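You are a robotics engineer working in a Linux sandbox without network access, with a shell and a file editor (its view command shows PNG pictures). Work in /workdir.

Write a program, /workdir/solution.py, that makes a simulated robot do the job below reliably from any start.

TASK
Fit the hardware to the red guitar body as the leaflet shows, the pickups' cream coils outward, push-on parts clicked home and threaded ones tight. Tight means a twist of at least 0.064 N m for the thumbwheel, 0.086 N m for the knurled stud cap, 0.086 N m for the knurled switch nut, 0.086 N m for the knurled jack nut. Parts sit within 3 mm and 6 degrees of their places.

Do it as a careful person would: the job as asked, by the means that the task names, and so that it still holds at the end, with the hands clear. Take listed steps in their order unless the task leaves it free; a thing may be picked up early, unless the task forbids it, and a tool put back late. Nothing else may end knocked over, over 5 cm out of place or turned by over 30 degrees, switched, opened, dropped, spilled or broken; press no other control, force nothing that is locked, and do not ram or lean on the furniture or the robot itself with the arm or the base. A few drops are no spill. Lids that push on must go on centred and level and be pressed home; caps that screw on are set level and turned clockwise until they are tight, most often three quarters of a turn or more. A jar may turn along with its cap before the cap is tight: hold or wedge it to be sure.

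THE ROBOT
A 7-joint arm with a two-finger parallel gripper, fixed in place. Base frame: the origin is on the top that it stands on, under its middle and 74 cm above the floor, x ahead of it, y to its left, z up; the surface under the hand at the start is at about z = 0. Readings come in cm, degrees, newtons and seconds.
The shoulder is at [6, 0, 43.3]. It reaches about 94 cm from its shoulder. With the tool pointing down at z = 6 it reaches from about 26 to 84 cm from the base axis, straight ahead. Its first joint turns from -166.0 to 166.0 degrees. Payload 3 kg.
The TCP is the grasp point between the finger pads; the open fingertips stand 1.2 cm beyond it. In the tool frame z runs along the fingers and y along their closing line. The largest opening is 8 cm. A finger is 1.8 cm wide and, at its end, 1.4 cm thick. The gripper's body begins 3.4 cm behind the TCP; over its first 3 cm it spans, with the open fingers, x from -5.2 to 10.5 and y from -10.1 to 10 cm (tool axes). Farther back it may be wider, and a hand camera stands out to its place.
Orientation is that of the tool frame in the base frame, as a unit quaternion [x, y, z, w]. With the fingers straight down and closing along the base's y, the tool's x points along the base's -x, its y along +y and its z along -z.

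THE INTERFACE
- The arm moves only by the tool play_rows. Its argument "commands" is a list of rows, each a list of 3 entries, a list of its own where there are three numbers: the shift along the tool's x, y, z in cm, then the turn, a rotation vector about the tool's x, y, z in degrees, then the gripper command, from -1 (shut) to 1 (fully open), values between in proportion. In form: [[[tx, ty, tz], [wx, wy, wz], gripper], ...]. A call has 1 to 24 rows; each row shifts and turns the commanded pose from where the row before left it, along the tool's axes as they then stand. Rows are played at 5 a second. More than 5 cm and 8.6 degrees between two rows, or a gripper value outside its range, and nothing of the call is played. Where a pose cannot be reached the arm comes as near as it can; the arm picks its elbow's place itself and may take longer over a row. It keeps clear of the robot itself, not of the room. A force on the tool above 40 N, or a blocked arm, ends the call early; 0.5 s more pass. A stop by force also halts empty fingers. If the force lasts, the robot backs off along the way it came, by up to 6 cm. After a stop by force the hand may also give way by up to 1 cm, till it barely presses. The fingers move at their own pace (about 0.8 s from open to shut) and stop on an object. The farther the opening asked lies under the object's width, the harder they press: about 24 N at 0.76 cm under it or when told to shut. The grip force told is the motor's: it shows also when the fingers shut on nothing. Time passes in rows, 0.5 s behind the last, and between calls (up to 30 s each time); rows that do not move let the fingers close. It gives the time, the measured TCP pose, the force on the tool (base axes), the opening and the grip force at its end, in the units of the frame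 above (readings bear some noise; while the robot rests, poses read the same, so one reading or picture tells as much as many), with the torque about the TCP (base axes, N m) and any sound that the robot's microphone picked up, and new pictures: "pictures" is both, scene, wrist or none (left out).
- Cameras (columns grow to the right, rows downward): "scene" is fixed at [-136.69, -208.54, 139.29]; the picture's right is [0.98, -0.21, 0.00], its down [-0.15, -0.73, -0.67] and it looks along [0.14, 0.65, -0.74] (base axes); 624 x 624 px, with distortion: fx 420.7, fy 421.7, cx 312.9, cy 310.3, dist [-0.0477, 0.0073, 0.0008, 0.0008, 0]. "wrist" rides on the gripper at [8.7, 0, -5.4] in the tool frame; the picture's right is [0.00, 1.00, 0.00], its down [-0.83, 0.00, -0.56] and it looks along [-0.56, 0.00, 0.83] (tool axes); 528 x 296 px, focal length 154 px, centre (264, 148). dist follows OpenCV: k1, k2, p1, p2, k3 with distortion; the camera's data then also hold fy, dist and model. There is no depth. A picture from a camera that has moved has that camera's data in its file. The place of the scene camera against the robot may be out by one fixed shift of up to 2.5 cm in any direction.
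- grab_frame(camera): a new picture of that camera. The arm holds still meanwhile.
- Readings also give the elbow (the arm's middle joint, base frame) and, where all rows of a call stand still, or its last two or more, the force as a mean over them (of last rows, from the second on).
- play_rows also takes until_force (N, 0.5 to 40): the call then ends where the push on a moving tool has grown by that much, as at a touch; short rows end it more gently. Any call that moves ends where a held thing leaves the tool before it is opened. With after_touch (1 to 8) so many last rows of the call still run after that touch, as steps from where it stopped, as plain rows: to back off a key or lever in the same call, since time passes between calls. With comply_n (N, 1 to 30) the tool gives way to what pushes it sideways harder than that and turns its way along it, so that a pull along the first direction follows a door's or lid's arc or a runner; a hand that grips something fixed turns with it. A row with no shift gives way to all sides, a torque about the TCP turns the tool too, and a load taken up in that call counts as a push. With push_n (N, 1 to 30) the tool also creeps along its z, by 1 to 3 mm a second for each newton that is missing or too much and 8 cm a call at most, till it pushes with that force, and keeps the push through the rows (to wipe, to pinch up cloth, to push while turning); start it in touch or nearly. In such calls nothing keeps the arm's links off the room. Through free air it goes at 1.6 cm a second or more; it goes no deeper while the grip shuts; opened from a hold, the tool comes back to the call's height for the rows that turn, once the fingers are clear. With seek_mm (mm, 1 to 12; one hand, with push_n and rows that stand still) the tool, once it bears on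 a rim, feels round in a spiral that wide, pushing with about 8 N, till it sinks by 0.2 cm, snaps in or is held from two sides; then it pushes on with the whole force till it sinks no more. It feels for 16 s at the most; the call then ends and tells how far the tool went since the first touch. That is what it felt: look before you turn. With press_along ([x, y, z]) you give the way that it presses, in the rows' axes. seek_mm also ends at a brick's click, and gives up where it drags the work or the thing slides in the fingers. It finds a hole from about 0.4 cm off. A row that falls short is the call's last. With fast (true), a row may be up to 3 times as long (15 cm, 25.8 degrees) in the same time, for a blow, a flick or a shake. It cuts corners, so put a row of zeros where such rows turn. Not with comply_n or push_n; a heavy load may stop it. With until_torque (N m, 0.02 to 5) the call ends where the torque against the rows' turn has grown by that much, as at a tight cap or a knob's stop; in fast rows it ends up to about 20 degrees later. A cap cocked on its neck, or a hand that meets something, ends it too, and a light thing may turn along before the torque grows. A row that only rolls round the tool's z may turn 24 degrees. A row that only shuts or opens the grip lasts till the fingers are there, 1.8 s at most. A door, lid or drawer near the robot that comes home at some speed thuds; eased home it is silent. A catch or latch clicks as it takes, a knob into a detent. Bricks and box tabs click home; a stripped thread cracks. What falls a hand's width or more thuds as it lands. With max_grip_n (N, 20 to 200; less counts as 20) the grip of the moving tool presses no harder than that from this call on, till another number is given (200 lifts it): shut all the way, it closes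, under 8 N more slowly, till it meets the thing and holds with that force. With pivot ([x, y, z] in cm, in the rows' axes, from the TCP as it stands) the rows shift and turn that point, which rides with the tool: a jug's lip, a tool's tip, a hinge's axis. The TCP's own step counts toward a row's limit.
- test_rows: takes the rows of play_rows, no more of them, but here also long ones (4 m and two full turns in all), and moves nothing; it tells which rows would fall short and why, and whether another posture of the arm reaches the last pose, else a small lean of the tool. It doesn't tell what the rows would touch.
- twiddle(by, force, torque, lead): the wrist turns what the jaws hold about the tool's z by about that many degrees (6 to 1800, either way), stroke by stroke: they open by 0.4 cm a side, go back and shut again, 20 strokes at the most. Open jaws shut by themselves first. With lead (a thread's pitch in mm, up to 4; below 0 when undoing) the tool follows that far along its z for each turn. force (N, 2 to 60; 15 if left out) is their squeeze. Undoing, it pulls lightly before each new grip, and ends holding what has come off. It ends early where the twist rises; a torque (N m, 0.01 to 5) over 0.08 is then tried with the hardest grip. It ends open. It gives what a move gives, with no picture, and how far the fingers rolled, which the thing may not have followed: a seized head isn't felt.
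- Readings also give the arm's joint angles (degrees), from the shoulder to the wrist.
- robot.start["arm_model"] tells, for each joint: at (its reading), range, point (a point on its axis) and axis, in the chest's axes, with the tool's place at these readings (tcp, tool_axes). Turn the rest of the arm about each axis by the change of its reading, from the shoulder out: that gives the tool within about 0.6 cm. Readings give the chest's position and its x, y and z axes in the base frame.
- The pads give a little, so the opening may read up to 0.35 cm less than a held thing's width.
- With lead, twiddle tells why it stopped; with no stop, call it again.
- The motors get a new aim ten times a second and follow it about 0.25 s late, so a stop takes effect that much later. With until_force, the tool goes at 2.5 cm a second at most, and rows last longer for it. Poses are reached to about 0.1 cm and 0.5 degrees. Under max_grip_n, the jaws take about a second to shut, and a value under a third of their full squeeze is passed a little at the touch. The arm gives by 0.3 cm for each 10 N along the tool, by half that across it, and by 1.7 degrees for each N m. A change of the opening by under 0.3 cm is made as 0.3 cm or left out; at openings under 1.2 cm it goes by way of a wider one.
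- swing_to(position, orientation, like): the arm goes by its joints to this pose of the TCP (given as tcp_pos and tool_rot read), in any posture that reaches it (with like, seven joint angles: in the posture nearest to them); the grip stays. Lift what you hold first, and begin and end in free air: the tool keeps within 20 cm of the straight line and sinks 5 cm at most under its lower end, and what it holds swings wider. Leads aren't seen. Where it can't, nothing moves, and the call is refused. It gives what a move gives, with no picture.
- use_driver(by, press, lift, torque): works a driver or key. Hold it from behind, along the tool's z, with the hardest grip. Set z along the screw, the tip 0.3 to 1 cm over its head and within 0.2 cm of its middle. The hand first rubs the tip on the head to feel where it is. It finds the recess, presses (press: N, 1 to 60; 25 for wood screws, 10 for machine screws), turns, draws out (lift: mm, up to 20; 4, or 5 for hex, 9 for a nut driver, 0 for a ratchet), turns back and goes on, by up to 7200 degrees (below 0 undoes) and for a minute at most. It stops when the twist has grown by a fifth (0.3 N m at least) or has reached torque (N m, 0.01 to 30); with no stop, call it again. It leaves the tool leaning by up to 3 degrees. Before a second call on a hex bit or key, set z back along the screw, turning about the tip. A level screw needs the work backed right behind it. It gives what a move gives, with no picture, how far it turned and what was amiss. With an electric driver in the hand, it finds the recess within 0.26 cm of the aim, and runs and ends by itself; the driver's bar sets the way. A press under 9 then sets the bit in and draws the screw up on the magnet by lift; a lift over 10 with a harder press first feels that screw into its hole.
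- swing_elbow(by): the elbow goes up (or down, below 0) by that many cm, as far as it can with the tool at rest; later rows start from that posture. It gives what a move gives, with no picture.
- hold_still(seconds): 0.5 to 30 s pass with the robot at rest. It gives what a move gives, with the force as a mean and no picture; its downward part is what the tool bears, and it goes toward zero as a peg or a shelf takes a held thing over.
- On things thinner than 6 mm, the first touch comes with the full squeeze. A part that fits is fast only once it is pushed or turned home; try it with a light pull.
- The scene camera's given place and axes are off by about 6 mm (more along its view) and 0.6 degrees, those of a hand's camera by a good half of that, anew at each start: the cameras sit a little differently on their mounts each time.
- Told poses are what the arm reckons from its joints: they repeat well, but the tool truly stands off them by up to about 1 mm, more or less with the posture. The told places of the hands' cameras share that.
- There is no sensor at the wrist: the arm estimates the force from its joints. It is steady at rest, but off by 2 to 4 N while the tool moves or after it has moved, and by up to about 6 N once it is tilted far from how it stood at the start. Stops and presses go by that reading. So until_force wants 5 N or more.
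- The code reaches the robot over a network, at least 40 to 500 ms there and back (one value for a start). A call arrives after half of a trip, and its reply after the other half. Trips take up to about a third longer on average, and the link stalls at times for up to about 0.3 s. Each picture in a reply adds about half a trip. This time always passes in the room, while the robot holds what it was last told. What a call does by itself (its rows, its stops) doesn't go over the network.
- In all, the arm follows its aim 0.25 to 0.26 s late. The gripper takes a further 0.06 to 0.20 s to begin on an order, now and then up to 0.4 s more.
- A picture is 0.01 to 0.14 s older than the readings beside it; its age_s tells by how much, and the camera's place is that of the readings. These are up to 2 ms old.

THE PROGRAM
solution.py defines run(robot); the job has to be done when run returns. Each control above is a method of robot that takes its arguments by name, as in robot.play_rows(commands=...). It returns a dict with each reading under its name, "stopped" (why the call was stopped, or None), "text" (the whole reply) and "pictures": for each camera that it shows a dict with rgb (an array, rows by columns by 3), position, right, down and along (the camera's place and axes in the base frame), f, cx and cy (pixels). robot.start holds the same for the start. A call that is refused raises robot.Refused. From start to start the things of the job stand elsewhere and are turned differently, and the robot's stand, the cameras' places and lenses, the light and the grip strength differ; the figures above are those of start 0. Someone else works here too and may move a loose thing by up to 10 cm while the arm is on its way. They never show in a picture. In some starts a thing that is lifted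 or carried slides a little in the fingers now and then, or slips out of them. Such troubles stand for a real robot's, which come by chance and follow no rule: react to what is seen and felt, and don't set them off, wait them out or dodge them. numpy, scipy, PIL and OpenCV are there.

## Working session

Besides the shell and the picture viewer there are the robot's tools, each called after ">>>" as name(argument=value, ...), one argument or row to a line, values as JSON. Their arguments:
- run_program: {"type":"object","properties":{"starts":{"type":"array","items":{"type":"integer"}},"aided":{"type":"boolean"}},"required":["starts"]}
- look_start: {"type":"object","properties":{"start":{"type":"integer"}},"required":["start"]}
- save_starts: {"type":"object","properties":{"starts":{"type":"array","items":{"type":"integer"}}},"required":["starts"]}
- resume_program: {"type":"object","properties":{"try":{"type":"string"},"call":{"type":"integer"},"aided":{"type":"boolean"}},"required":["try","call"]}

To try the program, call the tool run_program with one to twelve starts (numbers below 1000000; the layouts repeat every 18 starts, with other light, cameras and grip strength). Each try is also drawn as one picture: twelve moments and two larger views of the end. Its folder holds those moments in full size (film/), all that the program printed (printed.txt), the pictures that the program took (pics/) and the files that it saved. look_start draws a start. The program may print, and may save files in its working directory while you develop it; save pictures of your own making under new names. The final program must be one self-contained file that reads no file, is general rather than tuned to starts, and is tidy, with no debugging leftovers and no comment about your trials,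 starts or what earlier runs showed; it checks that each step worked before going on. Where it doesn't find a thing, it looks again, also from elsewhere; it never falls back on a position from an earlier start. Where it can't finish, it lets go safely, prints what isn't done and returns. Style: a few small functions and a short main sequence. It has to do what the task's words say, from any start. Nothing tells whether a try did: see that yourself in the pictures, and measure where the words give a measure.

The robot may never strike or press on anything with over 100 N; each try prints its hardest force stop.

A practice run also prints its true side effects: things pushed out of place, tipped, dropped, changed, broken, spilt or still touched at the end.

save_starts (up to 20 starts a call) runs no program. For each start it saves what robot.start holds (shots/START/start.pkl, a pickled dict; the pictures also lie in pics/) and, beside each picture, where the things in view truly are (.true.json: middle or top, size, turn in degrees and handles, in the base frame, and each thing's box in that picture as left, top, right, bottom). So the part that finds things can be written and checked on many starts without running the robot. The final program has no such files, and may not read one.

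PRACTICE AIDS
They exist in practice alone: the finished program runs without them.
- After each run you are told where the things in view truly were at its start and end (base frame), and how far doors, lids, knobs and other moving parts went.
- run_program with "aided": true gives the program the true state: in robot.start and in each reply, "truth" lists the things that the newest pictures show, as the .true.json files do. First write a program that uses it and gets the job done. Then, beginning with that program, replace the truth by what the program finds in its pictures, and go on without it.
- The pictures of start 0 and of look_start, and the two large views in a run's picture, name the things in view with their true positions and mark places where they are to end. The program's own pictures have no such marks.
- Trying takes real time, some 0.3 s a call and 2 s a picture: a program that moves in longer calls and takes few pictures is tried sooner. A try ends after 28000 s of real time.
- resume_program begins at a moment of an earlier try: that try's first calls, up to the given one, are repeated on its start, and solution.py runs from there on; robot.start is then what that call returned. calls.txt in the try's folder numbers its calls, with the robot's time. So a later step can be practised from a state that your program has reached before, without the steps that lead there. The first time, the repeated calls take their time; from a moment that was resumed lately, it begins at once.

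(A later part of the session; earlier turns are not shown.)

View /workdir/runs/028_start14/film.png

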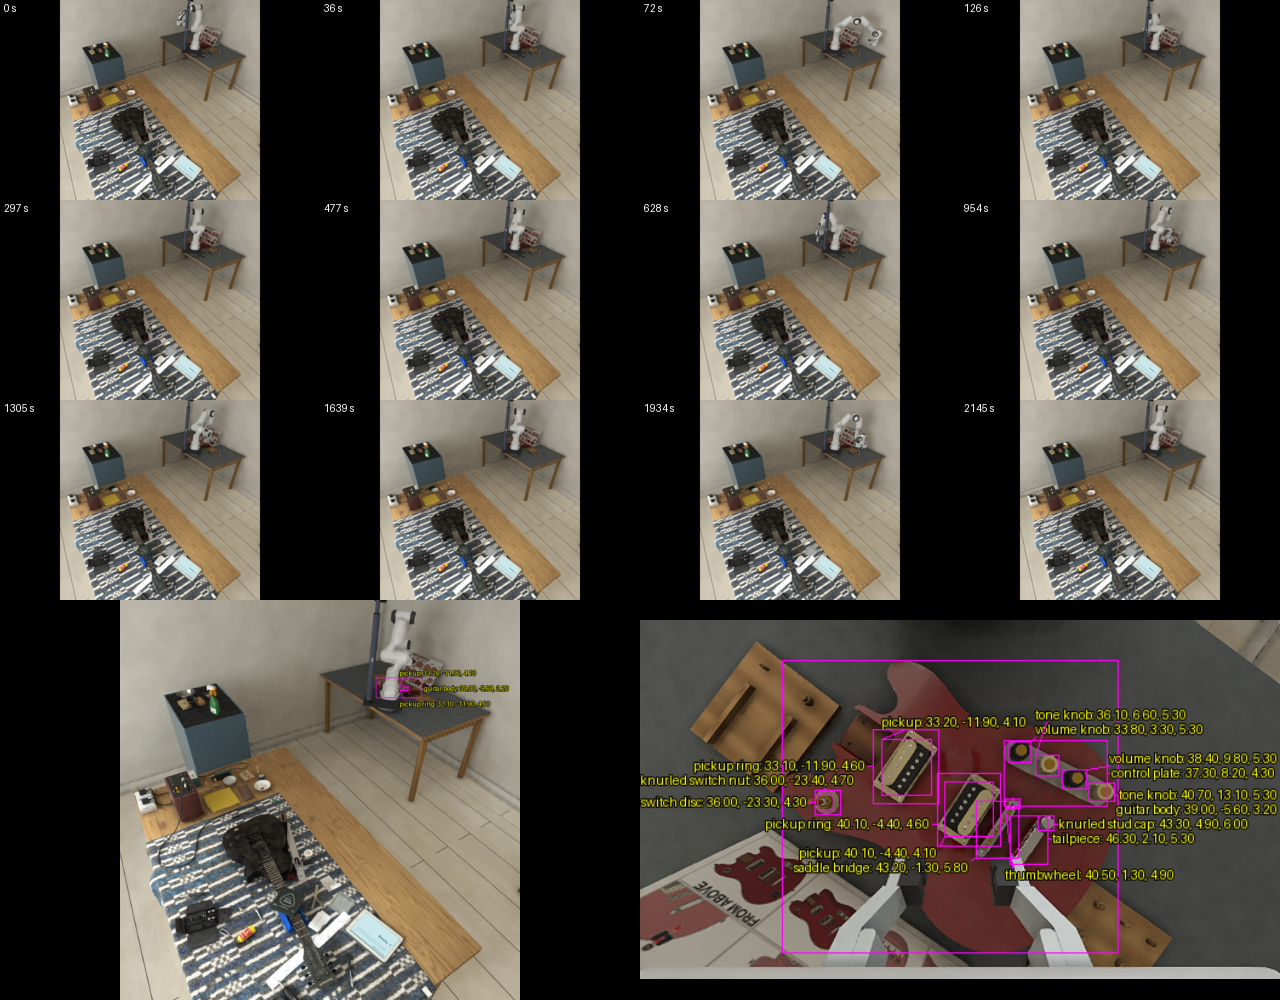

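```bash
cd /workdir/runs; for s in 14 9; do echo == $s; grep -n -B4 -A3 'above 40\|over 40\|40 N\|too hard' 028_start$s/dbg.txt | cut -c1-260 | head -50; done; grep -h '^  \.' 028_start*/dbg.txt | sed 's/.*\] //' | sed 's/[0-9.-]\+/N/g' | sort | uniq -c | sort -rn | head -30 | cut -c1-250
```

```text
== 14
660-  . 537 t1245.2 play_rows 1  [ 36.16 -23.32   8.25] F [0.2, 0.4, 0.0] w 3.26 g 32.2 q [-37  27   0 153   3  -1 -41]  
661-  . 538 t1246.0 play_rows 1  [ 36.3  -23.3    8.27] F [0.3, 0.6, -0.2] w 3.26 g 32.2 q [-36  27   0 153   3  -1 -41]  
662-  . 539 t1250.1 play_rows 19 {'until_force': 6} [ 36.32 -23.37   5.99] F [-0.7, 0.9, -0.5] w 3.26 g 32.2 q [-37  32   0 151   2  -3 -41] stopped in row 17: the force on the tool changed by as much as was asked; the commanded pose now lies on the r 
663-touch switch disc True True [ 0.1  -0.02  0.49]
664:  . 540 t1254.7 play_rows 3 {'push_n': 9, 'seek_mm': 3} [ 36.14 -23.4    5.44] F [-1.1, 0.5, -1.2] w 3.25 g 32.1 q [-37  33   0 151   2  -4 -41] stopped in row 3: the force on the tool passed its limit at 40 N (the readings are from after the stop); the c 
665-sought [-0.08 -0.05 -0.06]
666:  . 541 t1256.2 play_rows 3  [ 36.15 -23.4    5.44] F [-1.1, 0.8, -1.4] w 4.45 g 0.0 q [-37  33   0 151   2  -4 -41]  stops so far: 1, the hardest at 40 N
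667:  . 542 t1257.4 play_rows 3  [ 36.18 -23.35   8.29] F [-1.8, 1.6, -1.5] w 4.45 g 0.0 q [-37  27   0 153   2  -1 -41]  stops so far: 1, the hardest at 40 N
668:  . 543 t1259.3 play_rows 2  [ 36.16 -23.34  11.93] F [-0.9, 1.0, -2.2] w 4.45 g 0.0 q [-36  19   0 156   2   3 -41]  stops so far: 1, the hardest at 40 N
669:  . 544 t1260.4 hold_still  {'seconds': 0.5} [ 36.16 -23.36  11.91] F [-0.9, 1.2, -2.1] w 4.45 g 0.0 q [-36  19   0 156   2   4 -41]  stops so far: 1, the hardest at 40 N
670-  . pic 74
671-seated switch disc [0.06 0.   0.  ] 0.0 support 0.68 like 0.71 | off [-0.03  0.03] foot 0.00 yaw -0.0 tilt 0
672-==== step 11 switch nut call 545 real 1020
673:  . 546 t1262.7 play_rows 3  [ 36.16 -23.36  11.91] F [-0.9, 1.1, -1.9] w 3.04 g 0.1 q [-36  19   0 156   2   4 -41]  stops so far: 1, the hardest at 40 N
674:  . 547 t1264.6 swing_to   [ 28.35 -27.18  10.6 ] F [-0.2, 0.0, -1.5] w 3.04 g 0.2 q [-37  21  -3 156  47   3 -35]  stops so far: 1, the hardest at 40 N
675:  . 548 t1266.5 swing_to   [ 20.06 -25.85   9.73] F [-0.1, 0.4, -1.2] w 3.04 g 0.1 q [-35  24  -8 156  95   3 -33]  stops so far: 1, the hardest at 40 N
676:  . 549 t1267.4 play_rows 1  [ 20.11 -25.75   9.06] F [-0.4, 0.5, 0.2] w 3.04 g 0.0 q [-34  26  -8 154  98   3 -35]  stops so far: 1, the hardest at 40 N
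677:  . 550 t1268.5 hold_still  {'seconds': 0.5} [ 20.09 -25.74   9.07] F [-0.4, 0.5, 0.3] w 3.04 g 0.0 q [-34  26  -8 154  98   3 -35]  stops so far: 1, the hardest at 40 N
678-  . pic 75
679-  cand switch nut [ 20.11 -25.7    1.7 ] moved [0.05 0.1 ] support 0.69 like 0.67 | off [ 0.01 -0.  ] foot 0.00 yaw 0.0 tilt 0
680-  cand switch nut [ 20.11 -25.7    1.7 ] moved [0.05 0.1 ] support 0.69 like 0.67 | off [ 0.01 -0.  ] foot 0.00 yaw 0.0 tilt 0
681-again switch nut 1.66 moved [0.05 0.1 ] | off [ 0.01 -0.  ] foot 0.00 yaw 0.0 tilt 0
682-plan switch nut 5.5 True [ 20.11 -25.7    2.6 ] [-0. -0. -1.] 3.05
683:  . 552 t1270.2 play_rows 2  [ 20.12 -25.71   5.6 ] F [-1.0, 0.2, -1.6] w 3.04 g 0.2 q [-30  34 -12 148 112   7 -48]  stops so far: 1, the hardest at 40 N
684:  . 553 t1271.4 hold_still  {'seconds': 0.5} [ 20.13 -25.71   5.6 ] F [-0.9, 0.2, -1.3] w 3.04 g 0.1 q [-30  34 -12 148 112   7 -48]  stops so far: 1, the hardest at 40 N
685-  . pic 76
686-hover like 0.69 support 0.67 [-0.03 -0.02]
687:  . 555 t1273.9 play_rows 8 {'until_force': 8} [ 20.08 -25.68   2.55] F [-0.6, 0.1, -0.7] w 3.04 g 0.2 q [-28  41 -14 144 118  10 -52]  stops so far: 1, the hardest at 40 N
688:  . 556 t1275.3 play_rows 3  [ 20.08 -25.68   2.56] F [-0.5, 0.1, -0.8] w 1.9 g 31.7 q [-28  41 -14 144 118  10 -52]  stops so far: 1, the hardest at 40 N
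689:  . 557 t1277.0 play_rows 5  [ 20.12 -25.71   5.62] F [-0.6, 0.6, -0.3] w 1.9 g 32.0 q [-31  34 -11 148 111   7 -47]  stops so far: 1, the hardest at 40 N
690:  . 558 t1278.1 play_rows 2  [ 20.15 -25.72   9.73] F [0.2, 0.6, -2.5] w 1.9 g 31.6 q [-35  24  -7 156  96   3 -33]  stops so far: 1, the hardest at 40 N
691:  . 559 t1280.1 swing_to   [ 27.97 -27.55   9.61] F [-0.5, 0.9, -2.8] w 1.9 g 32.1 q [-36  24  -3 155  49   1 -38]  stops so far: 1, the hardest at 40 N
692:  . 560 t1282.1 swing_to   [ 36.16 -23.32   9.71] F [-1.4, -0.4, -1.6] w 1.9 g 32.3 q [-37  24   0 154   0   0 -40]  stops so far: 1, the hardest at 40 N
693:  . 561 t1282.9 play_rows 1  [ 36.18 -23.42   8.17] F [-1.0, 0.2, -1.3] w 1.9 g 31.9 q [-37  27   0 153   0  -1 -40]  stops so far: 1, the hardest at 40 N
694:  . 562 t1284.0 hold_still  {'seconds': 0.5} [ 36.19 -23.4    8.19] F [-0.9, -0.2, -1.0] w 1.9 g 32.0 q [-37  27   0 153   0  -1 -40]  stops so far: 1, the hardest at 40 N
695-  . pic 77
696-held [-0.03  0.01 -0.  ] [-0.   -0.27  0.  ] support 0.62 spread [0.14 0.03 0.09 0.   1.43 0.  ] | off [0.03 0.01] foot 0.03 yaw 0.0 tilt 1
697-body [0.03 0.04] 0.03 [-0.08 -0.06  0.14] support 0.39 spread [0.05 0.02 0.03 0.13 0.08 0.25]
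698:  . 564 t1285.2 play_rows 1  [ 36.18 -23.4    8.18] F [-0.7, -0.2, -1.1] w 1.9 g 32.2 q [-37  27   0 153   0  -1 -41]  stops so far: 1, the hardest at 40 N
699:  . 565 t1286.0 play_rows 1  [ 36.13 -23.27   8.18] F [-0.7, -0.3, -1.5] w 1.9 g 31.6 q [-37  27   0 153   0  -1 -40]  stops so far: 1, the hardest at 40 N
700:  . 566 t1286.9 play_rows 1  [ 36.16 -23.4    8.27] F [-0.4, 0.5, -1.3] w 1.9 g 32.3 q [-37  27   0 153   0  -1 -40]  stops so far: 1, the hardest at 40 N
701:  . 567 t1291.1 play_rows 20 {'until_force': 6} [ 36.17 -23.4    5.79] F [-2.0, -0.7, 0.4] w 1.89 g 32.1 q [-38  32   0 151   0  -4 -40] stopped in row 18: the force on the tool changed by as much as was asked; the commanded pose now lies on the r stops so
702-touch switch nut True False [ 0.01 -0.06 -0.03]
703:  . 568 t1292.3 play_rows 3 {'push_n': 5} [ 36.17 -23.4    5.79] F [-3.3, 0.5, 6.3] w 1.89 g 32.1 q [-38  32   0 151   0  -4 -40]  stops so far: 1, the hardest at 40 N
704-pressed False [ 0.01 -0.06 -0.03]
705:  . 569 t1294.2 play_rows 3  [ 36.17 -23.4    5.79] F [-1.8, -0.6, 0.5] w 3.09 g 0.1 q [-38  32   0 151   0  -4 -40]  stops so far: 1, the hardest at 40 N
706:  . 570 t1295.5 play_rows 3  [ 36.2  -23.3    8.02] F [-1.5, -1.3, -1.3] w 3.09 g 0.1 q [-37  28   0 153   0  -1 -40]  stops so far: 1, the hardest at 40 N
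707:  . 571 t1297.2 play_rows 3  [ 36.2  -23.32   8.01] F [-1.4, -1.2, -1.4] w 2.79 g 0.0 q [-37  28   0 153   0  -1 -40]  stops so far: 1, the hardest at 40 N
708:  . 572 t1298.7 play_rows 4  [ 36.18 -23.28   8.77] F [-0.9, -1.2, -0.9] w 2.79 g 0.0 q [-39  26   0 153 -13   0 -59]  stops so far: 1, the hardest at 40 N
709:  . 573 t1299.8 hold_still  {'seconds': 0.5} [ 36.18 -23.26   8.76] F [-1.0, -1.2, -0.9] w 2.79 g 0.0 q [-40  26   0 153 -13   0 -58]  stops so far: 1, the hardest at 40 N
== 9
313-  . 267 t715.7 twiddle  {'by': 120, 'force': 60, 'torque': 0.112, 'lead': 0.01} [34.52 28.74  7.33] F [-0.9, -0.1, 0.1] w 2.45 g 0.1 q [ 51  30  -1 147  25   2  26]  fingers rolled: 120.0 / strokes: 2
314-twist 120.0 False 120 [0.03 0.08 0.01]
315-  . 268 t718.0 play_rows 8  [34.48 28.7   7.38] F [-2.8, 1.4, -0.1] w 2.45 g 0.1 q [ 45  30   0 149  -2   0 -11]  
316-  . 269 t720.3 play_rows 8  [34.48 28.67  7.32] F [-2.5, 1.7, -0.6] w 2.45 g 0.1 q [ 37  30   1 147 -31   1 -49]  
317:  . 270 t750.1 twiddle  {'by': 700, 'force': 60, 'torque': 0.112, 'lead': 0.01} [34.45 28.73  7.22] F [-4.2, 0.3, 1.3] w 1.44 g 42.5 q [ 54  31  -1 147  35   2  49] the force on the tool passed its limit at 40 N (the readings are from after the stop); the 
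318-twist 490.0 False 151 [-0.04  0.07 -0.1 ]
319:  . 271 t752.8 play_rows 10  [34.53 28.75  7.26] F [-3.2, 6.3, -2.2] w 1.44 g 41.9 q [ 45  30   0 149   0   0   1]  stops so far: 1, the hardest at 40 N
320:  . 272 t755.6 play_rows 10  [34.4  28.65  7.28] F [-4.4, 5.0, -3.1] w 1.44 g 41.9 q [ 35  31   2 147 -34   2 -46]  stops so far: 1, the hardest at 40 N
321:  . 273 t756.7 play_rows 1  [34.49 28.59  7.27] F [-4.1, 3.4, -5.0] w 1.44 g 41.8 q [ 34  31   3 147 -34   2 -46]  stops so far: 1, the hardest at 40 N
322:  . 274 t757.6 play_rows 1  [34.49 28.59  7.28] F [-3.2, 2.8, -5.8] w 1.44 g 41.8 q [ 35  31   2 147 -34   2 -46]  stops so far: 1, the hardest at 40 N
323:  . 275 t775.7 twiddle  {'by': 700, 'force': 60, 'torque': 0.112, 'lead': 0.01} [34.55 28.44  7.21] F [-1.3, 3.1, -1.2] w 1.44 g 42.4 q [ 54  31  -3 147  30   1  47] the force on the tool passed its limit at 40 N (the readings are from after the stop); the
324-twist 300.0 False 144 [ 0.06 -0.22 -0.11]
325:  . 276 t777.0 hold_still  {'seconds': 0.5} [34.55 28.44  7.21] F [-0.8, 2.7, -1.2] w 1.44 g 42.7 q [ 54  31  -3 147  30   1  47]  stops so far: 2, the hardest at 40 N
326-  . pic 43
327-body [ 0.01 -0.16] 0.01 [-0.02  0.05 -0.42] support 0.78 spread [0.01 0.02 0.01 0.08 0.04 0.09]
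328:  . 278 t780.2 play_rows 10  [34.52 28.45  7.29] F [-2.7, -2.8, 1.4] w 1.44 g 41.8 q [ 44  30   0 149  -3   0   0]  stops so far: 2, the hardest at 40 N
329:  . 279 t782.9 play_rows 10  [34.53 28.45  7.3 ] F [-1.0, -3.2, 1.0] w 1.44 g 41.8 q [ 34  31   2 147 -36   2 -45]  stops so far: 2, the hardest at 40 N
330:  . 280 t783.8 play_rows 1  [34.53 28.46  7.3 ] F [0.3, -2.8, 1.1] w 1.44 g 41.6 q [ 34  31   2 147 -36   2 -45]  stops so far: 2, the hardest at 40 N
331:  . 281 t799.7 twiddle  {'by': 700, 'force': 60, 'torque': 0.112, 'lead': 0.01} [34.52 28.45  7.3 ] F [-1.0, 1.5, -0.3] w 2.45 g 0.1 q [ 46  30   0 149   5   0  14] the twist at the wrist rose to the torque asked for stops so far: 2, the hardest at 40 N / 
332-twist 132.0 True 93 [ 0.02 -0.05 -0.02]
333:  . 282 t801.6 play_rows 6  [34.43 28.5   7.29] F [-0.6, 1.0, -1.3] w 2.45 g 0.0 q [ 41  30   0 149 -16   0 -14]  stops so far: 2, the hardest at 40 N
334:  . 283 t803.6 play_rows 6  [34.5  28.48  7.32] F [-0.1, 0.8, -1.1] w 2.45 g 0.0 q [ 34  31   2 147 -37   2 -44]  stops so far: 2, the hardest at 40 N
335:  . 284 t816.0 twiddle  {'by': 120, 'force': 60, 'torque': 0.112, 'lead': 0.01} [34.52 28.47  7.31] F [0.2, 0.0, -0.7] w 2.45 g 0.0 q [ 34  31   2 147 -37   2 -43] the twist at the wrist rose to the torque asked for stops so far: 2, the hardest at 40 N / f
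336-twist 1.0 True 2 [ 0.02 -0.03 -0.01]
337-turns stud cap 3.6 True
338:  . 285 t817.1 play_rows 2  [34.48 28.47 10.29] F [-0.7, 0.4, -1.7] w 2.45 g 0.0 q [ 29  25   8 149 -34   6 -46]  stops so far: 2, the hardest at 40 N
339:  . 286 t818.6 play_rows 3  [34.51 28.48 10.3 ] F [-0.9, 0.4, -1.5] w 2.76 g 0.0 q [ 29  25   8 149 -34   6 -46]  stops so far: 2, the hardest at 40 N
340:  . 287 t820.2 play_rows 4  [34.52 28.47 13.84] F [0.0, 0.9, 0.4] w 2.76 g 0.1 q [ 28  17  12 152 -20  10 -29]  stops so far: 2, the hardest at 40 N
341:  . 288 t821.4 hold_still  {'seconds': 0.5} [34.51 28.47 13.82] F [-0.1, 0.9, 0.4] w 2.76 g 0.0 q [ 28  17  12 152 -20  10 -29]  stops so far: 2, the hardest at 40 N
342-  . pic 44
343-seated stud cap [-0.01 -0.    0.  ] -0.0 support 0.56 like 0.64 | off [ 0. -0.] foot 0.00 yaw -0.0 tilt 0
344-==== step 4 stud cap call 289 real 693
345:  . 290 t825.4 swing_to   [14.26 66.34  9.68] F [-0.2, 0.4, -0.3] w 2.76 g 0.1 q [ 81  49   1  95  -2  34 -50]  stops so far: 2, the hardest at 40 N
346:  . 291 t826.4 play_rows 1  [14.25 66.4   8.15] F [-0.2, 0.1, -1.5] w 2.76 g 0.0 q [ 81  52   1  94  -2  33 -50]  stops so far: 2, the hardest at 40 N
347:  . 292 t827.6 hold_still  {'seconds': 0.5} [14.25 66.4   8.17] F [-0.2, 0.1, -1.5] w 2.76 g 0.0 q [ 81  52   1  94  -2  33 -50]  stops so far: 2, the hardest at 40 N
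348-  . pic 45
349-  cand stud cap [14.26 66.52  0.  ] moved [0.06 0.12] support 0.5 like 0.65 | off [-0.04  0.02] foot 0.00 yaw 0.0 tilt 0
350-  cand stud cap [13.48 74.75  0.  ] moved [-0.72  8.35] support 0.12 like 0.37 | off [-0.82  8.25] foot 0.00 yaw 0.0 tilt 0
351-  cand stud cap [10.42 65.1   0.  ] moved [-3.78 -1.3 ] support 0.3 like 0.36 | off [-3.88 -1.4 ] foot 0.00 yaw 0.0 tilt 0
352-  cand stud cap [14.26 66.52  0.  ] moved [0.06 0.12] support 0.5 like 0.65 | off [-0.04  0.02] foot 0.00 yaw 0.0 tilt 0
353-again stud cap 1.45 moved [0.06 0.12] | off [-0.04  0.02] foot 0.00 yaw 0.0 tilt 0
354-plan stud cap 4.9 True [14.26 66.52  1.6 ] [-0.  0. -1.] 2.6500000000000004
355:  . 294 t829.4 play_rows 2  [14.26 66.56  4.57] F [-1.0, -0.5, 0.2] w 2.76 g 0.0 q [ 81  57   1  91  -2  31 -50]  stops so far: 2, the hardest at 40 N
356:  . 295 t830.6 hold_still  {'seconds': 0.5} [14.26 66.54  4.57] F [-1.2, -0.5, -0.1] w 2.76 g 0.0 q [ 81  57   1  91  -2  31 -50]  stops so far: 2, the hardest at 40 N
357-  . pic 46
358-hover like 0.67 support 0.56 [-0.   -0.02]
359:  . 297 t833.3 play_rows 8 {'until_force': 8} [14.18 66.53  1.58] F [0.2, -0.2, 0.1] w 2.76 g 0.0 q [ 81  61   2  88  -3  30 -50]  stops so far: 2, the hardest at 40 N
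360:  . 298 t835.0 play_rows 3  [14.18 66.54  1.61] F [0.2, 0.0, 0.6] w 1.46 g 42.4 q [ 81  61   2  88  -3  30 -50]  stops so far: 2, the hardest at 40 N
361:  . 299 t837.5 play_rows 5  [14.23 66.58  4.57] F [0.4, 1.6, 0.8] w 1.46 g 42.0 q [ 80  57   2  91  -3  31 -50]  stops so far: 2, the hardest at 40 N
362:  . 300 t838.8 play_rows 2  [14.19 66.59 10.11] F [-1.4, 0.9, -1.0] w 1.46 g 42.5 q [ 81  49   1  95  -2  35 -50]  stops so far: 2, the hardest at 40 N
   1784  
    581   N pic N
    505  stops so far: N, the hardest at N N
     50  fingers rolled: N / strokes: N
     45 stopped in row N: the force on the tool changed by as much as was asked; the commanded pose now lies on the r 
     44 the twist at the wrist rose to the torque asked for fingers rolled: N / strokes: N
     10 stopped in row N: the force on the tool changed by as much as was asked; the commanded pose now lies on the r stops so far: N, the hardest at N N
      6 the twist at the wrist rose to the torque asked for stops so far: N, the hardest at N N / fingers rolled: N / strokes: N
      6  stops so far: N, the hardest at N N / fingers rolled: N / strokes: N
      5  heard: snap
      4  heard: snap / stops so far: N, the hardest at N N
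      2 the force on the tool passed its limit at N N (the readings are from after the stop); the commanded pose is n stops so far: N, the hardest at N N / fingers rolled: N / strokes: N
      2 / stops so far: N, the hardest at N N
      2   N REFUSED play_rows {} N is not a number from N to N
      1 the grip shut on nothing stops so far: N, the hardest at N N / fingers rolled: N / strokes: N
      1 the grip shut on nothing fingers rolled: N / strokes: N
      1 stopped in row N: the force on the tool passed its limit at N N (the readings are from after the stop); the c heard: snap / stops so far: N, the hardest at N N
      1 stopped in row N: the force on the tool changed by as much as was asked; the commanded pose now lies on the ro stops so far: N, the hardest at N N
      1 stopped in row N: the force on the tool changed by as much as was asked; the commanded pose now lies on the ro 
      1 stopped in row N: it sank and bears again, or is held from two sides; the commanded pose is now the measured o the tool went since the first touch: [N, N, N]
      1  out of reach, approached as far as the arm can: row N (row N: the arm would meet the robot's body; short by N cm and N degrees)
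```

```bash
cd /workdir/runs; for s in 3 9 16 7; do echo == $s; grep -n -m1 -B22 'TROUBLE\|^end' 028_start$s/dbg.txt | sed 's/ spread \[[^]]*\]//' | cut -c1-230; done
```

```text
== 3
452-  . pic 55
453-seated bridge [ 0.01 -0.04  0.09] -0.2 support 0.7 like 0.39 | off [ 0.01 -0.02] foot 0.00 yaw -0.3 tilt 0
454-==== step 6 pickup call 379 real 834
455-  . 380 t1056.7 play_rows 3  [29.8   5.97 12.94] F [0.5, 1.0, 2.1] w 7.56 g 0.1 q [  9  14 -15 165 -96  -3 -85]  
456-  . 381 t1058.6 play_rows 6  [29.47 -3.38  8.99] F [3.8, 1.1, 0.9] w 7.56 g 0.1 q [ -24   25    1  154 -135    0  -66]  
457-  . pic 56
458-body [-0.01 -0.01] -0.0 [-0.08 -0.02  0.12] support 0.69
459-body to go [-3.01 -1.48] -22.115070639843836
460-  . 384 t1061.1 play_rows 1  [29.45 -3.35  9.12] F [0.6, 1.3, 0.0] w 7.56 g 0.1 q [ -26   25    2  155 -135    1  -65]  
461-  . 385 t1064.2 play_rows 12 {'until_force': 8} [29.39 -3.48  4.48] F [0.6, 1.2, 0.6] w 7.56 g 0.1 q [ -31   35    7  150 -139    7  -63]  
462-  . 386 t1066.0 play_rows 3  [29.37 -3.41  4.59] F [1.7, 2.6, 3.2] w 6.14 g 28.2 q [ -31   35    7  150 -139    7  -63]  
463-  . 387 t1070.5 play_rows 19  [26.65 -0.16  4.48] F [0.0, -4.5, -0.2] w 6.38 g 28.4 q [ -40   37   17  156 -138   15  -44]  
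464-  . 388 t1073.0 play_rows 3  [26.58 -0.12  4.47] F [3.3, 0.8, 1.4] w 7.97 g 0.1 q [ -40   37   17  156 -137   15  -45]  
465-  . 389 t1074.4 play_rows 3  [26.59 -0.09  9.04] F [2.0, 1.1, -0.5] w 7.97 g 0.1 q [ -37   25   15  161 -130    8  -48]  
466-  . 390 t1075.8 play_rows 3  [26.69 -0.1   9.06] F [1.2, 0.3, 0.4] w 7.56 g 0.1 q [ -37   25   15  161 -130    8  -48]  
467-  . 391 t1076.7 play_rows 1  [26.65 -0.21  9.06] F [1.8, 0.7, -0.4] w 7.56 g 0.1 q [ -37   25   15  161 -130    8  -49]  
468-  . pic 57
469-body [-0.28  0.18] 0.03 [ 0.04 -0.14  2.14] support 0.21
470-  . 394 t1079.2 play_rows 1  [26.67 -0.21  9.66] F [0.4, 1.6, 0.6] w 7.56 g 0.0 q [ -36   23   14  162 -129    7  -50]  
471-  . 395 t1081.7 swing_to   [41.72 -7.88 12.86] F [1.9, 0.6, -1.3] w 7.56 g 0.0 q [-13  18   6 149 -64  35 -25]  
472-  . 396 t1084.1 swing_to   [42.8   5.21 20.66] F [1.1, 0.4, -0.3] w 7.56 g 0.0 q [  7  13   0 137   0  63   0]  
473-  . pic 58
474:end
== 9
366-  . pic 47
367-held [0.05 0.   0.01] [-0.    0.81 -0.  ] support 0.64 | off [ 0.04 -0.02] foot 0.02 yaw 0.0 tilt 1
368-body [-0.01 -0.04] 0.01 [0.09 0.03 0.09] support 0.75
369-  . 305 t845.3 play_rows 1  [26.21 28.62  8.9 ] F [0.2, 0.5, -0.6] w 1.46 g 42.1 q [ 34  26   6 152 -68   3 -41]  stops so far: 2, the hardest at 40 N
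370-  . 306 t848.5 play_rows 14 {'until_force': 6} [26.26 28.63  7.34] F [0.1, 0.5, 0.7] w 1.46 g 42.6 q [ 39  30   1 149 -73   0 -35] stopped in row 12: the force on the tool changed by as much as was asked; the commanded pose no
371-touch stud cap True False [0.07 0.02 0.01]
372-  . 307 t849.8 play_rows 3 {'push_n': 5} [26.26 28.63  7.34] F [0.3, 0.2, 6.7] w 1.46 g 42.3 q [ 39  30   1 149 -73   0 -35]  stops so far: 2, the hardest at 40 N
373-pressed False [0.07 0.02 0.01]
374-  . 308 t851.7 play_rows 3  [26.26 28.63  7.33] F [0.3, 1.3, -0.8] w 2.66 g 0.0 q [ 39  30   1 149 -73   0 -35]  stops so far: 2, the hardest at 40 N
375-  . 309 t852.8 play_rows 2  [26.08 28.55  8.64] F [0.9, 1.8, -1.1] w 2.66 g 0.1 q [ 35  27   5 151 -69   2 -39]  stops so far: 2, the hardest at 40 N
376-  . 310 t854.6 play_rows 3  [26.1  28.59  8.76] F [0.9, 1.8, -1.0] w 2.35 g 0.1 q [ 35  27   5 152 -68   2 -40]  stops so far: 2, the hardest at 40 N
377-  . 311 t855.5 play_rows 1  [26.13 28.65  9.63] F [0.4, 2.1, -0.9] w 2.35 g 0.1 q [ 32  25   8 153 -65   4 -43]  stops so far: 2, the hardest at 40 N
378-  . 312 t858.0 swing_to   [26.28 28.56 10.34] F [-1.3, 0.3, 0.0] w 2.35 g 0.1 q [ 54  21   0 160   0  -1 -79]  stops so far: 2, the hardest at 40 N
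379-  . 313 t859.1 hold_still  {'seconds': 0.5} [26.28 28.55 10.33] F [-1.3, 0.2, 0.2] w 2.35 g 0.0 q [ 54  21   0 160   0  -1 -79]  stops so far: 2, the hardest at 40 N
380-  . pic 48
381-body [0.01 0.02] 0.01 [ 0.04  0.01 -0.12] support 0.76
382-  . 315 t861.8 play_rows 8 {'until_force': 8} [26.28 28.56  7.29] F [-0.2, 1.4, 1.2] w 2.35 g 0.0 q [ 54  28   0 157   0  -6 -78]  stops so far: 2, the hardest at 40 N
383-  . 316 t902.7 twiddle  {'by': 700, 'force': 60, 'torque': 0.112, 'lead': 0.01} [26.18 27.98  6.82] F [-1.7, 1.8, 1.3] w 0.0 g 29.8 q [ 54  29   2 157  11  -6 -24] the grip shut on nothing stops so far: 2, the hardest at 40 N 
384-twist 420.0 False 65 [-0.12 -0.59 -0.5 ]
385-  . 317 t903.9 hold_still  {'seconds': 0.5} [26.18 27.98  6.82] F [-1.6, 1.9, 1.3] w 0.0 g 29.2 q [ 54  29   2 157  11  -6 -24]  stops so far: 2, the hardest at 40 N
386-  . pic 49
387-body [0.08 0.12] 0.09 [ 0.    0.08 -0.44] support 0.18
388:TROUBLE the guitar body is not where it was
== 16
295-held [-0.05  0.01 -0.01] [-0.    0.45  0.  ] support 0.6 | off [-0.09  0.04] foot 0.01 yaw 0.0 tilt 0
296-body [-0.04 -0.01] -0.01 [-0.05  0.03 -0.01] support 0.75
297-  . 257 t660.1 play_rows 1  [34.92  2.13  8.96] F [-0.6, -0.6, 0.0] w 1.46 g 43.0 q [  -9   26   -3  153 -103   -1  -57]  
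298-  . 258 t661.0 play_rows 1  [34.9   2.12  8.83] F [-1.6, 0.2, -0.7] w 1.46 g 43.4 q [  -9   26   -3  153 -104   -1  -56]  
299-  . 259 t661.8 play_rows 1  [34.92  2.12  8.95] F [-1.5, 0.4, -1.1] w 1.46 g 42.7 q [  -9   26   -3  153 -104   -1  -57]  
300-  . 260 t665.4 play_rows 15 {'until_force': 6} [34.9   2.15  7.25] F [-0.7, -0.7, -3.4] w 1.46 g 42.6 q [ -13   30    1  150 -111    1  -50] stopped in row 14: the force on the tool changed by as much as was asked; the command
301-touch stud cap True False [-0.03  0.03 -0.08]
302-  . 261 t666.7 play_rows 3 {'push_n': 5} [34.9   2.15  7.25] F [-2.0, 2.7, 6.3] w 1.46 g 43.1 q [ -13   30    1  150 -111    1  -50]  
303-pressed False [-0.03  0.03 -0.08]
304-  . 262 t668.5 play_rows 3  [34.89  2.15  7.25] F [-0.9, -0.1, 0.4] w 2.65 g 0.0 q [ -14   30    1  150 -111    1  -49]  
305-  . 263 t669.6 play_rows 2  [34.97  2.06  8.73] F [-0.5, -0.6, -1.9] w 2.65 g 0.0 q [  -9   26   -3  152 -104   -1  -57]  
306-  . 264 t671.2 play_rows 3  [34.97  2.06  8.71] F [-0.4, -0.7, -1.8] w 2.34 g 0.0 q [  -9   26   -3  152 -104   -1  -57]  
307-  . 265 t672.1 play_rows 1  [34.97  2.07  9.67] F [-0.5, 1.6, -2.2] w 2.34 g 0.1 q [ -5  24  -6 155 -96  -2 -64]  
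308-  . 266 t674.0 swing_to   [34.89  2.08 10.3 ] F [-0.3, 1.8, -0.3] w 2.34 g 0.1 q [ 12  22 -21 164 -56  -9 -70]  
309-  . pic 43
310-body [ 0.03 -0.05] -0.0 [-0.04  0.05 -0.01] support 0.76
311-  . 269 t676.3 play_rows 1  [34.96  2.1  10.36] F [-1.0, 1.4, 0.8] w 2.34 g 0.1 q [ 15  22 -23 164 -56 -10 -70]  
312-  . 270 t678.5 play_rows 8 {'until_force': 8} [34.96  2.11  7.3 ] F [-0.5, -0.7, -1.0] w 2.34 g 0.2 q [ 20  32 -26 161 -52 -17 -70]  
313-  . 271 t747.6 twiddle  {'by': 700, 'force': 60, 'torque': 0.112, 'lead': 0.01} [34.59  1.62  7.3 ] F [-0.3, -0.6, 0.0] w 8.01 g 0.1 q [ -1  28   8 166  16 -14  31]  fingers rolled: 580.0 / strokes: 5
314-twist 580.0 False 160 [-0.35 -0.46 -0.02]
315-  . pic 44
316-body [-0.08 -0.34] 0.13 [ 0.01  0.11 -0.08] support 0.25
317:TROUBLE the guitar body is not where it was
== 7
360-  . 304 t870.6 swing_to   [41.84  3.06 10.34] F [-0.6, 1.8, 0.1] w 2.62 g 0.0 q [  4  22   0 159  -2  -1 -84]  
361-  . pic 46
362-body [-0.04 -0.  ] 0.01 [0.03 0.   0.06] support 0.81
363-  . 307 t874.9 play_rows 8 {'until_force': 8} [41.83  3.04  7.28] F [-0.1, 0.0, 0.5] w 2.62 g 0.0 q [  5  28   0 156  -2  -4 -83]  
364-  . 308 t875.9 play_rows 1  [41.84  3.03  7.29] F [-0.6, 1.1, -0.6] w 2.62 g 0.0 q [  3  28   0 156  -3  -5 -83]  
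365-  . 309 t876.9 play_rows 1  [41.69  3.    7.37] F [-0.6, -0.2, -0.8] w 2.62 g 0.0 q [  5  28   0 156  -2  -4 -83]  
366-  . 310 t878.0 play_rows 1  [41.91  3.02  7.35] F [0.7, 1.1, 1.0] w 2.62 g 0.1 q [  5  28   0 156  -2  -5 -83]  
367-  . 311 t918.4 twiddle  {'by': 700, 'force': 60, 'torque': 0.112, 'lead': 0.01} [41.85  3.06  7.2 ] F [-0.5, 2.4, 0.9] w 2.46 g 0.0 q [ 13  30   4 150  61  -2  22] the twist at the wrist rose to the torque asked for fingers ro
368-twist 570.0 True 157 [ 0.05  0.02 -0.12]
369-  . 312 t921.2 play_rows 10  [41.86  3.07  7.3 ] F [-0.7, 0.3, 0.1] w 2.46 g 0.0 q [  7  29   3 155  23  -4 -25]  
370-  . 313 t924.0 play_rows 10  [41.8   3.03  7.28] F [-0.3, 0.1, 0.6] w 2.46 g 0.2 q [  4  29  -2 156 -15  -5 -73]  
371-  . 314 t925.1 play_rows 1  [41.77  3.03  7.38] F [-1.4, 1.2, -0.4] w 2.46 g 0.1 q [  4  28  -2 156 -15  -5 -73]  
372-  . 315 t926.1 play_rows 1  [41.8   3.03  7.28] F [-0.3, 0.9, -0.8] w 2.46 g 0.0 q [  3  28  -2 155 -16  -4 -73]  
373-  . 316 t933.9 twiddle  {'by': 120, 'force': 60, 'torque': 0.112, 'lead': 0.01} [41.81  3.08  7.28] F [0.4, 0.8, 0.3] w 2.43 g 0.1 q [  6  29   5 154  34  -4   6]  fingers rolled: 120.0 / strokes: 2
374-twist 120.0 False 120 [ 0.01  0.04 -0.04]
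375-  . 317 t936.3 play_rows 8  [41.81  3.01  7.41] F [0.3, -0.1, -0.3] w 2.43 g 0.0 q [  6  28   0 156   5  -4 -30]  
376-  . 318 t938.7 play_rows 8  [41.82  2.96  7.33] F [0.6, 0.2, 1.7] w 2.43 g 0.1 q [  3  29  -4 155 -24  -5 -67]  
377-  . 319 t939.8 play_rows 1  [41.79  3.06  7.3 ] F [0.6, -0.6, 0.9] w 2.43 g 0.0 q [  3  29  -4 155 -24  -5 -66]  
378-  . 320 t972.5 twiddle  {'by': 700, 'force': 60, 'torque': 0.112, 'lead': 0.01} [41.44  2.78  6.82] F [-0.2, 0.4, 0.1] w 0.0 g 26.2 q [  5  29   0 156   3  -5 -24] the grip shut on nothing fingers rolled: 240.0 / strokes: 2
379-twist 240.0 False 64 [-0.36 -0.26 -0.5 ]
380-  . pic 47
381-body [ 0.   -0.02] 0.03 [ 0.    0.03 -0.08] support 0.22
382:TROUBLE the guitar body is not where it was
```

```bash
cd /workdir/runs; f() { sed 's/ spread \[[^]]*\]//; s/stops so far.*//; s/stopped in row/row/; s/the force on the tool changed.*/F/' | cut -c1-200; }; grep -n -m1 -B16 -A3 'TROUBLE' 028_start0/dbg.txt | f; echo; grep -n -B32 'TROUBLE the switch tip does' 028_start0/dbg.txt | f; grep -B6 -m1 '^calibrate' 028_start9/dbg.txt | f; grep -B3 'passed its limit.*snap' 028_start14/dbg.txt | f
```

```text
457-  . 376 t1009.9 swing_to   [37.63 13.44  9.98] F [0.4, 0.1, 0.1] w 4.9 g 0.1 q [  4  23   7 154 -62   7 -48]  
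458-  . 377 t1012.1 swing_to   [28.44 -2.9   9.67] F [0.5, -2.1, -0.3] w 4.9 g 0.0 q [ -41   23   13  160 -124    6  -62]  
459-  . 378 t1012.9 play_rows 1  [28.4  -2.88  9.11] F [0.0, -1.9, 0.0] w 4.9 g 0.1 q [ -42   25   13  159 -125    7  -61]  
460-  . pic 56
461-  cand pickup [28.34 -2.95  0.  ] moved [-0.06 -0.05] support 0.7 like 0.52 | off [ 0.04 -0.05] foot 0.00 yaw -0.2 tilt 0
462-  cand pickup [27.39 -2.6   0.  ] moved [-1.01  0.3 ] support 0.54 like 0.42 | off [-0.91  0.3 ] foot 0.00 yaw -0.4 tilt 0
463-  cand pickup [29.28 -3.3   0.  ] moved [ 0.88 -0.4 ] support 0.55 like 0.42 | off [ 0.98 -0.4 ] foot 0.00 yaw -0.2 tilt 0
464-  cand pickup [28.34 -2.95  0.  ] moved [-0.06 -0.05] support 0.7 like 0.52 | off [ 0.04 -0.05] foot 0.00 yaw -0.2 tilt 0
465-again pickup 1.51 moved [-0.06 -0.05] | off [ 0.04 -0.05] foot 0.00 yaw -0.2 tilt 0
466-plan pickup 6.1 True [28.34 -2.95  2.6 ] [-0.  0. -1.] 4.9
467-  . 381 t1015.7 play_rows 2  [28.3  -2.98  5.56] F [1.3, -0.3, 1.2] w 4.9 g 0.1 q [ -44   34   15  155 -131   12  -58]  
468-  . pic 57
469-hover like 0.49 support 0.66 [0.   0.01]
470-  . 384 t1019.3 play_rows 8 {'until_force': 8} [28.34 -2.92  2.63] F [0.4, -0.6, -0.4] w 4.9 g 0.0 q [ -46   41   17  152 -136   16  -55]  
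471-  . 385 t1020.9 play_rows 3  [28.33 -2.93  2.64] F [0.4, -0.6, -0.9] w 0.0 g 18.2 q [ -46   41   17  152 -137   16  -55]  
472-  . 386 t1022.7 play_rows 3  [28.33 -2.93  2.64] F [0.3, -0.6, -0.8] w 4.91 g 0.0 q [ -46   41   17  152 -137   16  -55]  
473:TROUBLE the fingers closed on 0.0 cm instead of 3.8 cm
474-  . 387 t1023.9 play_rows 3  [28.33 -2.93  5.63] F [0.4, -0.6, -0.3] w 4.91 g 0.1 q [ -45   34   16  155 -133   12  -57]  
475-  . 388 t1025.9 play_rows 3  [28.33 -2.93  5.66] F [0.7, -0.7, -0.3] w 8.0 g 0.0 q [ -45   34   16  155 -133   12  -57]  
476-  . 389 t1027.0 play_rows 2  [28.28 -2.94  9.76] F [0.1, 0.2, -0.8] w 8.0 g 0.1 q [ -40   23   12  160 -126    5  -63]  

827-  . pic 100
828-hover like 0.73 support 0.52 [-0.08  0.04]
829-  . 684 t1603.2 play_rows 1  [ 43.61 -19.35   4.57] F [1.6, 1.1, 0.2] w 2.06 g 0.2 q [-27  51  -1 105   4  73   0]  
830-  . 685 t1605.5 play_rows 8 {'until_force': 8} [ 43.64 -19.36   1.51] F [2.4, 0.2, -2.5] w 2.06 g 0.2 q [-27  55  -1 102   4  71   0]  
831-  . 686 t1606.9 play_rows 3  [ 43.64 -19.35   1.51] F [1.6, 0.2, -2.0] w 0.83 g 24.1 q [-27  55  -1 102   4  71   0]  
832-  . 687 t1608.5 play_rows 5  [ 43.6  -19.3    4.59] F [0.9, -0.5, -1.7] w 0.83 g 24.6 q [-27  51  -1 105   4  73   0]  
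833-  . 688 t1609.6 play_rows 2  [ 43.62 -19.29   9.99] F [0.6, -1.8, -1.0] w 0.83 g 24.0 q [-26  43  -1 109   4  76   0]  
834-  . 689 t1615.3 swing_to   [36.89 14.5  10.2 ] F [0.9, -0.5, -1.1] w 0.83 g 24.0 q [  12   24    3  145   39   40 -166]  
835-  . 690 t1616.3 play_rows 2  [41.31 16.56 10.19] F [0.0, -1.2, -0.4] w 0.83 g 24.0 q [  13   28    3  137   36   44 -163]  
836-  . 691 t1617.1 play_rows 1  [41.41 16.51  8.89] F [1.5, -0.6, -0.3] w 0.83 g 23.9 q [  13   30    4  136   37   42 -163]  
837-  . pic 101
838-held [ 0.23 -0.    0.06] [0.   1.38 0.  ] support 0.36 | off [ 0.14 -0.03] foot 0.86 yaw 71.7 tilt 5
839-body [-0.07 -0.04] -0.01 [-0.01 -0.09 -0.04] support 0.54
840-  . 694 t1619.4 play_rows 1  [41.19 16.64  8.84] F [2.3, -1.4, -0.6] w 0.83 g 23.8 q [  12   30    4  136   37   42 -163]  
841-  . 695 t1620.3 play_rows 1  [41.12 16.58  8.83] F [2.2, -1.2, 0.2] w 0.83 g 23.7 q [  13   30    4  136   37   42 -163]  
842-  . 696 t1621.1 play_rows 1  [41.16 16.69  8.83] F [1.8, -1.1, 0.2] w 0.83 g 23.6 q [  13   30    4  136   37   42 -163]  
843-  . 697 t1623.3 play_rows 12 {'until_force': 6} [41.08 16.68  8.04] F [1.8, -1.4, 0.1] w 0.83 g 23.9 q [  12   32    4  136   37   41 -164] row 8: F
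844-touch switch tip True False [-0.05  0.04  0.49]
845-  . 698 t1636.1 play_rows 3 {'push_n': 9, 'seek_mm': 3} [41.08 16.72  7.53] F [1.0, -0.4, 2.8] w 0.86 g 23.6 q [  11   33    5  135   37   41 -163] row 3: it sank and bears again, or is held from 
846-sought [-0.05  0.08 -0.02]
847-  . 699 t1637.3 play_rows 3 {'push_n': 14} [41.1  16.71  7.46] F [0.5, 0.7, 13.1] w 0.86 g 24.5 q [  11   33    5  135   37   41 -163]  
848-pressed False [-0.03  0.07 -0.09]
849-  . 700 t1639.5 play_rows 3  [41.1  16.71  7.49] F [1.3, -1.1, 0.7] w 2.06 g 0.0 q [  11   33    5  135   37   41 -163]  
850-  . 701 t1640.5 play_rows 2  [41.06 16.6   8.46] F [1.0, 0.2, -0.8] w 2.06 g 0.1 q [  11   31    5  136   36   41 -162]  
851-  . 702 t1642.3 play_rows 3  [41.15 16.6   8.6 ] F [1.4, -0.3, 4.4] w 0.0 g 18.9 q [  11   31    5  136   36   42 -162]  
852-  . 703 t1643.1 play_rows 1  [41.04 16.58  9.98] F [1.4, -0.7, -0.6] w 0.0 g 19.4 q [  11   28    5  137   35   43 -161]  
853-  . 704 t1647.0 swing_to   [40.39 17.12 11.41] F [-0.4, -1.1, -0.2] w 0.0 g 18.9 q [ 26  20   0 155   0   3 -29]  
854-  . 705 t1651.7 play_rows 21 {'until_force': 6} [40.52 17.16  8.94] F [0.7, -0.8, 0.7] w 0.0 g 18.8 q [ 26  26   0 153   0   0 -29] row 20: F
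855-click touch [0.06 0.07 0.55]
856-  . 706 t1652.8 play_rows 3 {'push_n': 14} [40.57 17.2   8.78] F [0.1, -0.4, 12.2] w 0.0 g 18.5 q [ 26  26   0 153   0   0 -29]  
857-click False [0.11 0.11 0.39]
858-  . 707 t1654.1 play_rows 3  [40.35 17.02 10.98] F [0.5, -0.6, 0.0] w 0.0 g 19.0 q [ 26  21   0 155   0   2 -29]  heard: snap
859:TROUBLE the switch tip does not click home
  . 63 t98.7 swing_to   [35.03 18.22 12.93] F [0.6, 0.1, 1.4] w 7.99 g 0.0 q [ 18  15   5 161 -34   3 -40]  
  . pic 18
  . 66 t103.0 swing_to   [35.04 18.11 12.89] F [-0.2, -0.6, -1.0] w 7.99 g 0.1 q [ 18  15   5 161 -33   3  39]  
  . pic 19
  . 69 t107.3 swing_to   [35.09 18.14 12.94] F [-2.2, 0.7, 0.2] w 7.99 g 0.2 q [ 20  15   3 162 -29   2 116]  
  . pic 20
calibrate [ 0.36  0.43  0.01  0.04 -0.19  0.03] [30.98 18.41 -0.  ] [  0.05   0.04 -92.03] 0.74 [0.03 0.01 0.05 0.04 0.03 0.39 0.06 0.03 0.04 0.04 0.22 0.32]
  . 817 t1965.3 play_rows 2  [40.75 13.08 10.23] F [0.0, -0.6, -2.1] w 0.0 g 25.3 q [ 18  22   0 156 -10   1 -48]  
  . 818 t1970.6 play_rows 21 {'until_force': 6} [40.74 13.06  7.35] F [-1.6, -0.4, 0.3] w 0.0 g 24.6 q [ 19  29  -1 154 -10  -3 -47] row 21: F
click touch [-0.02 -0.06  0.15]
  . 819 t1971.8 play_rows 3 {'push_n': 14} [40.73 13.03  7.23] F [-0.9, 0.2, -1.9] w 0.0 g 0.1 q [ 19  29  -1 154 -10  -3 -47] row 3: the force on the tool passed its limit at 40 N (the readings are f
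```

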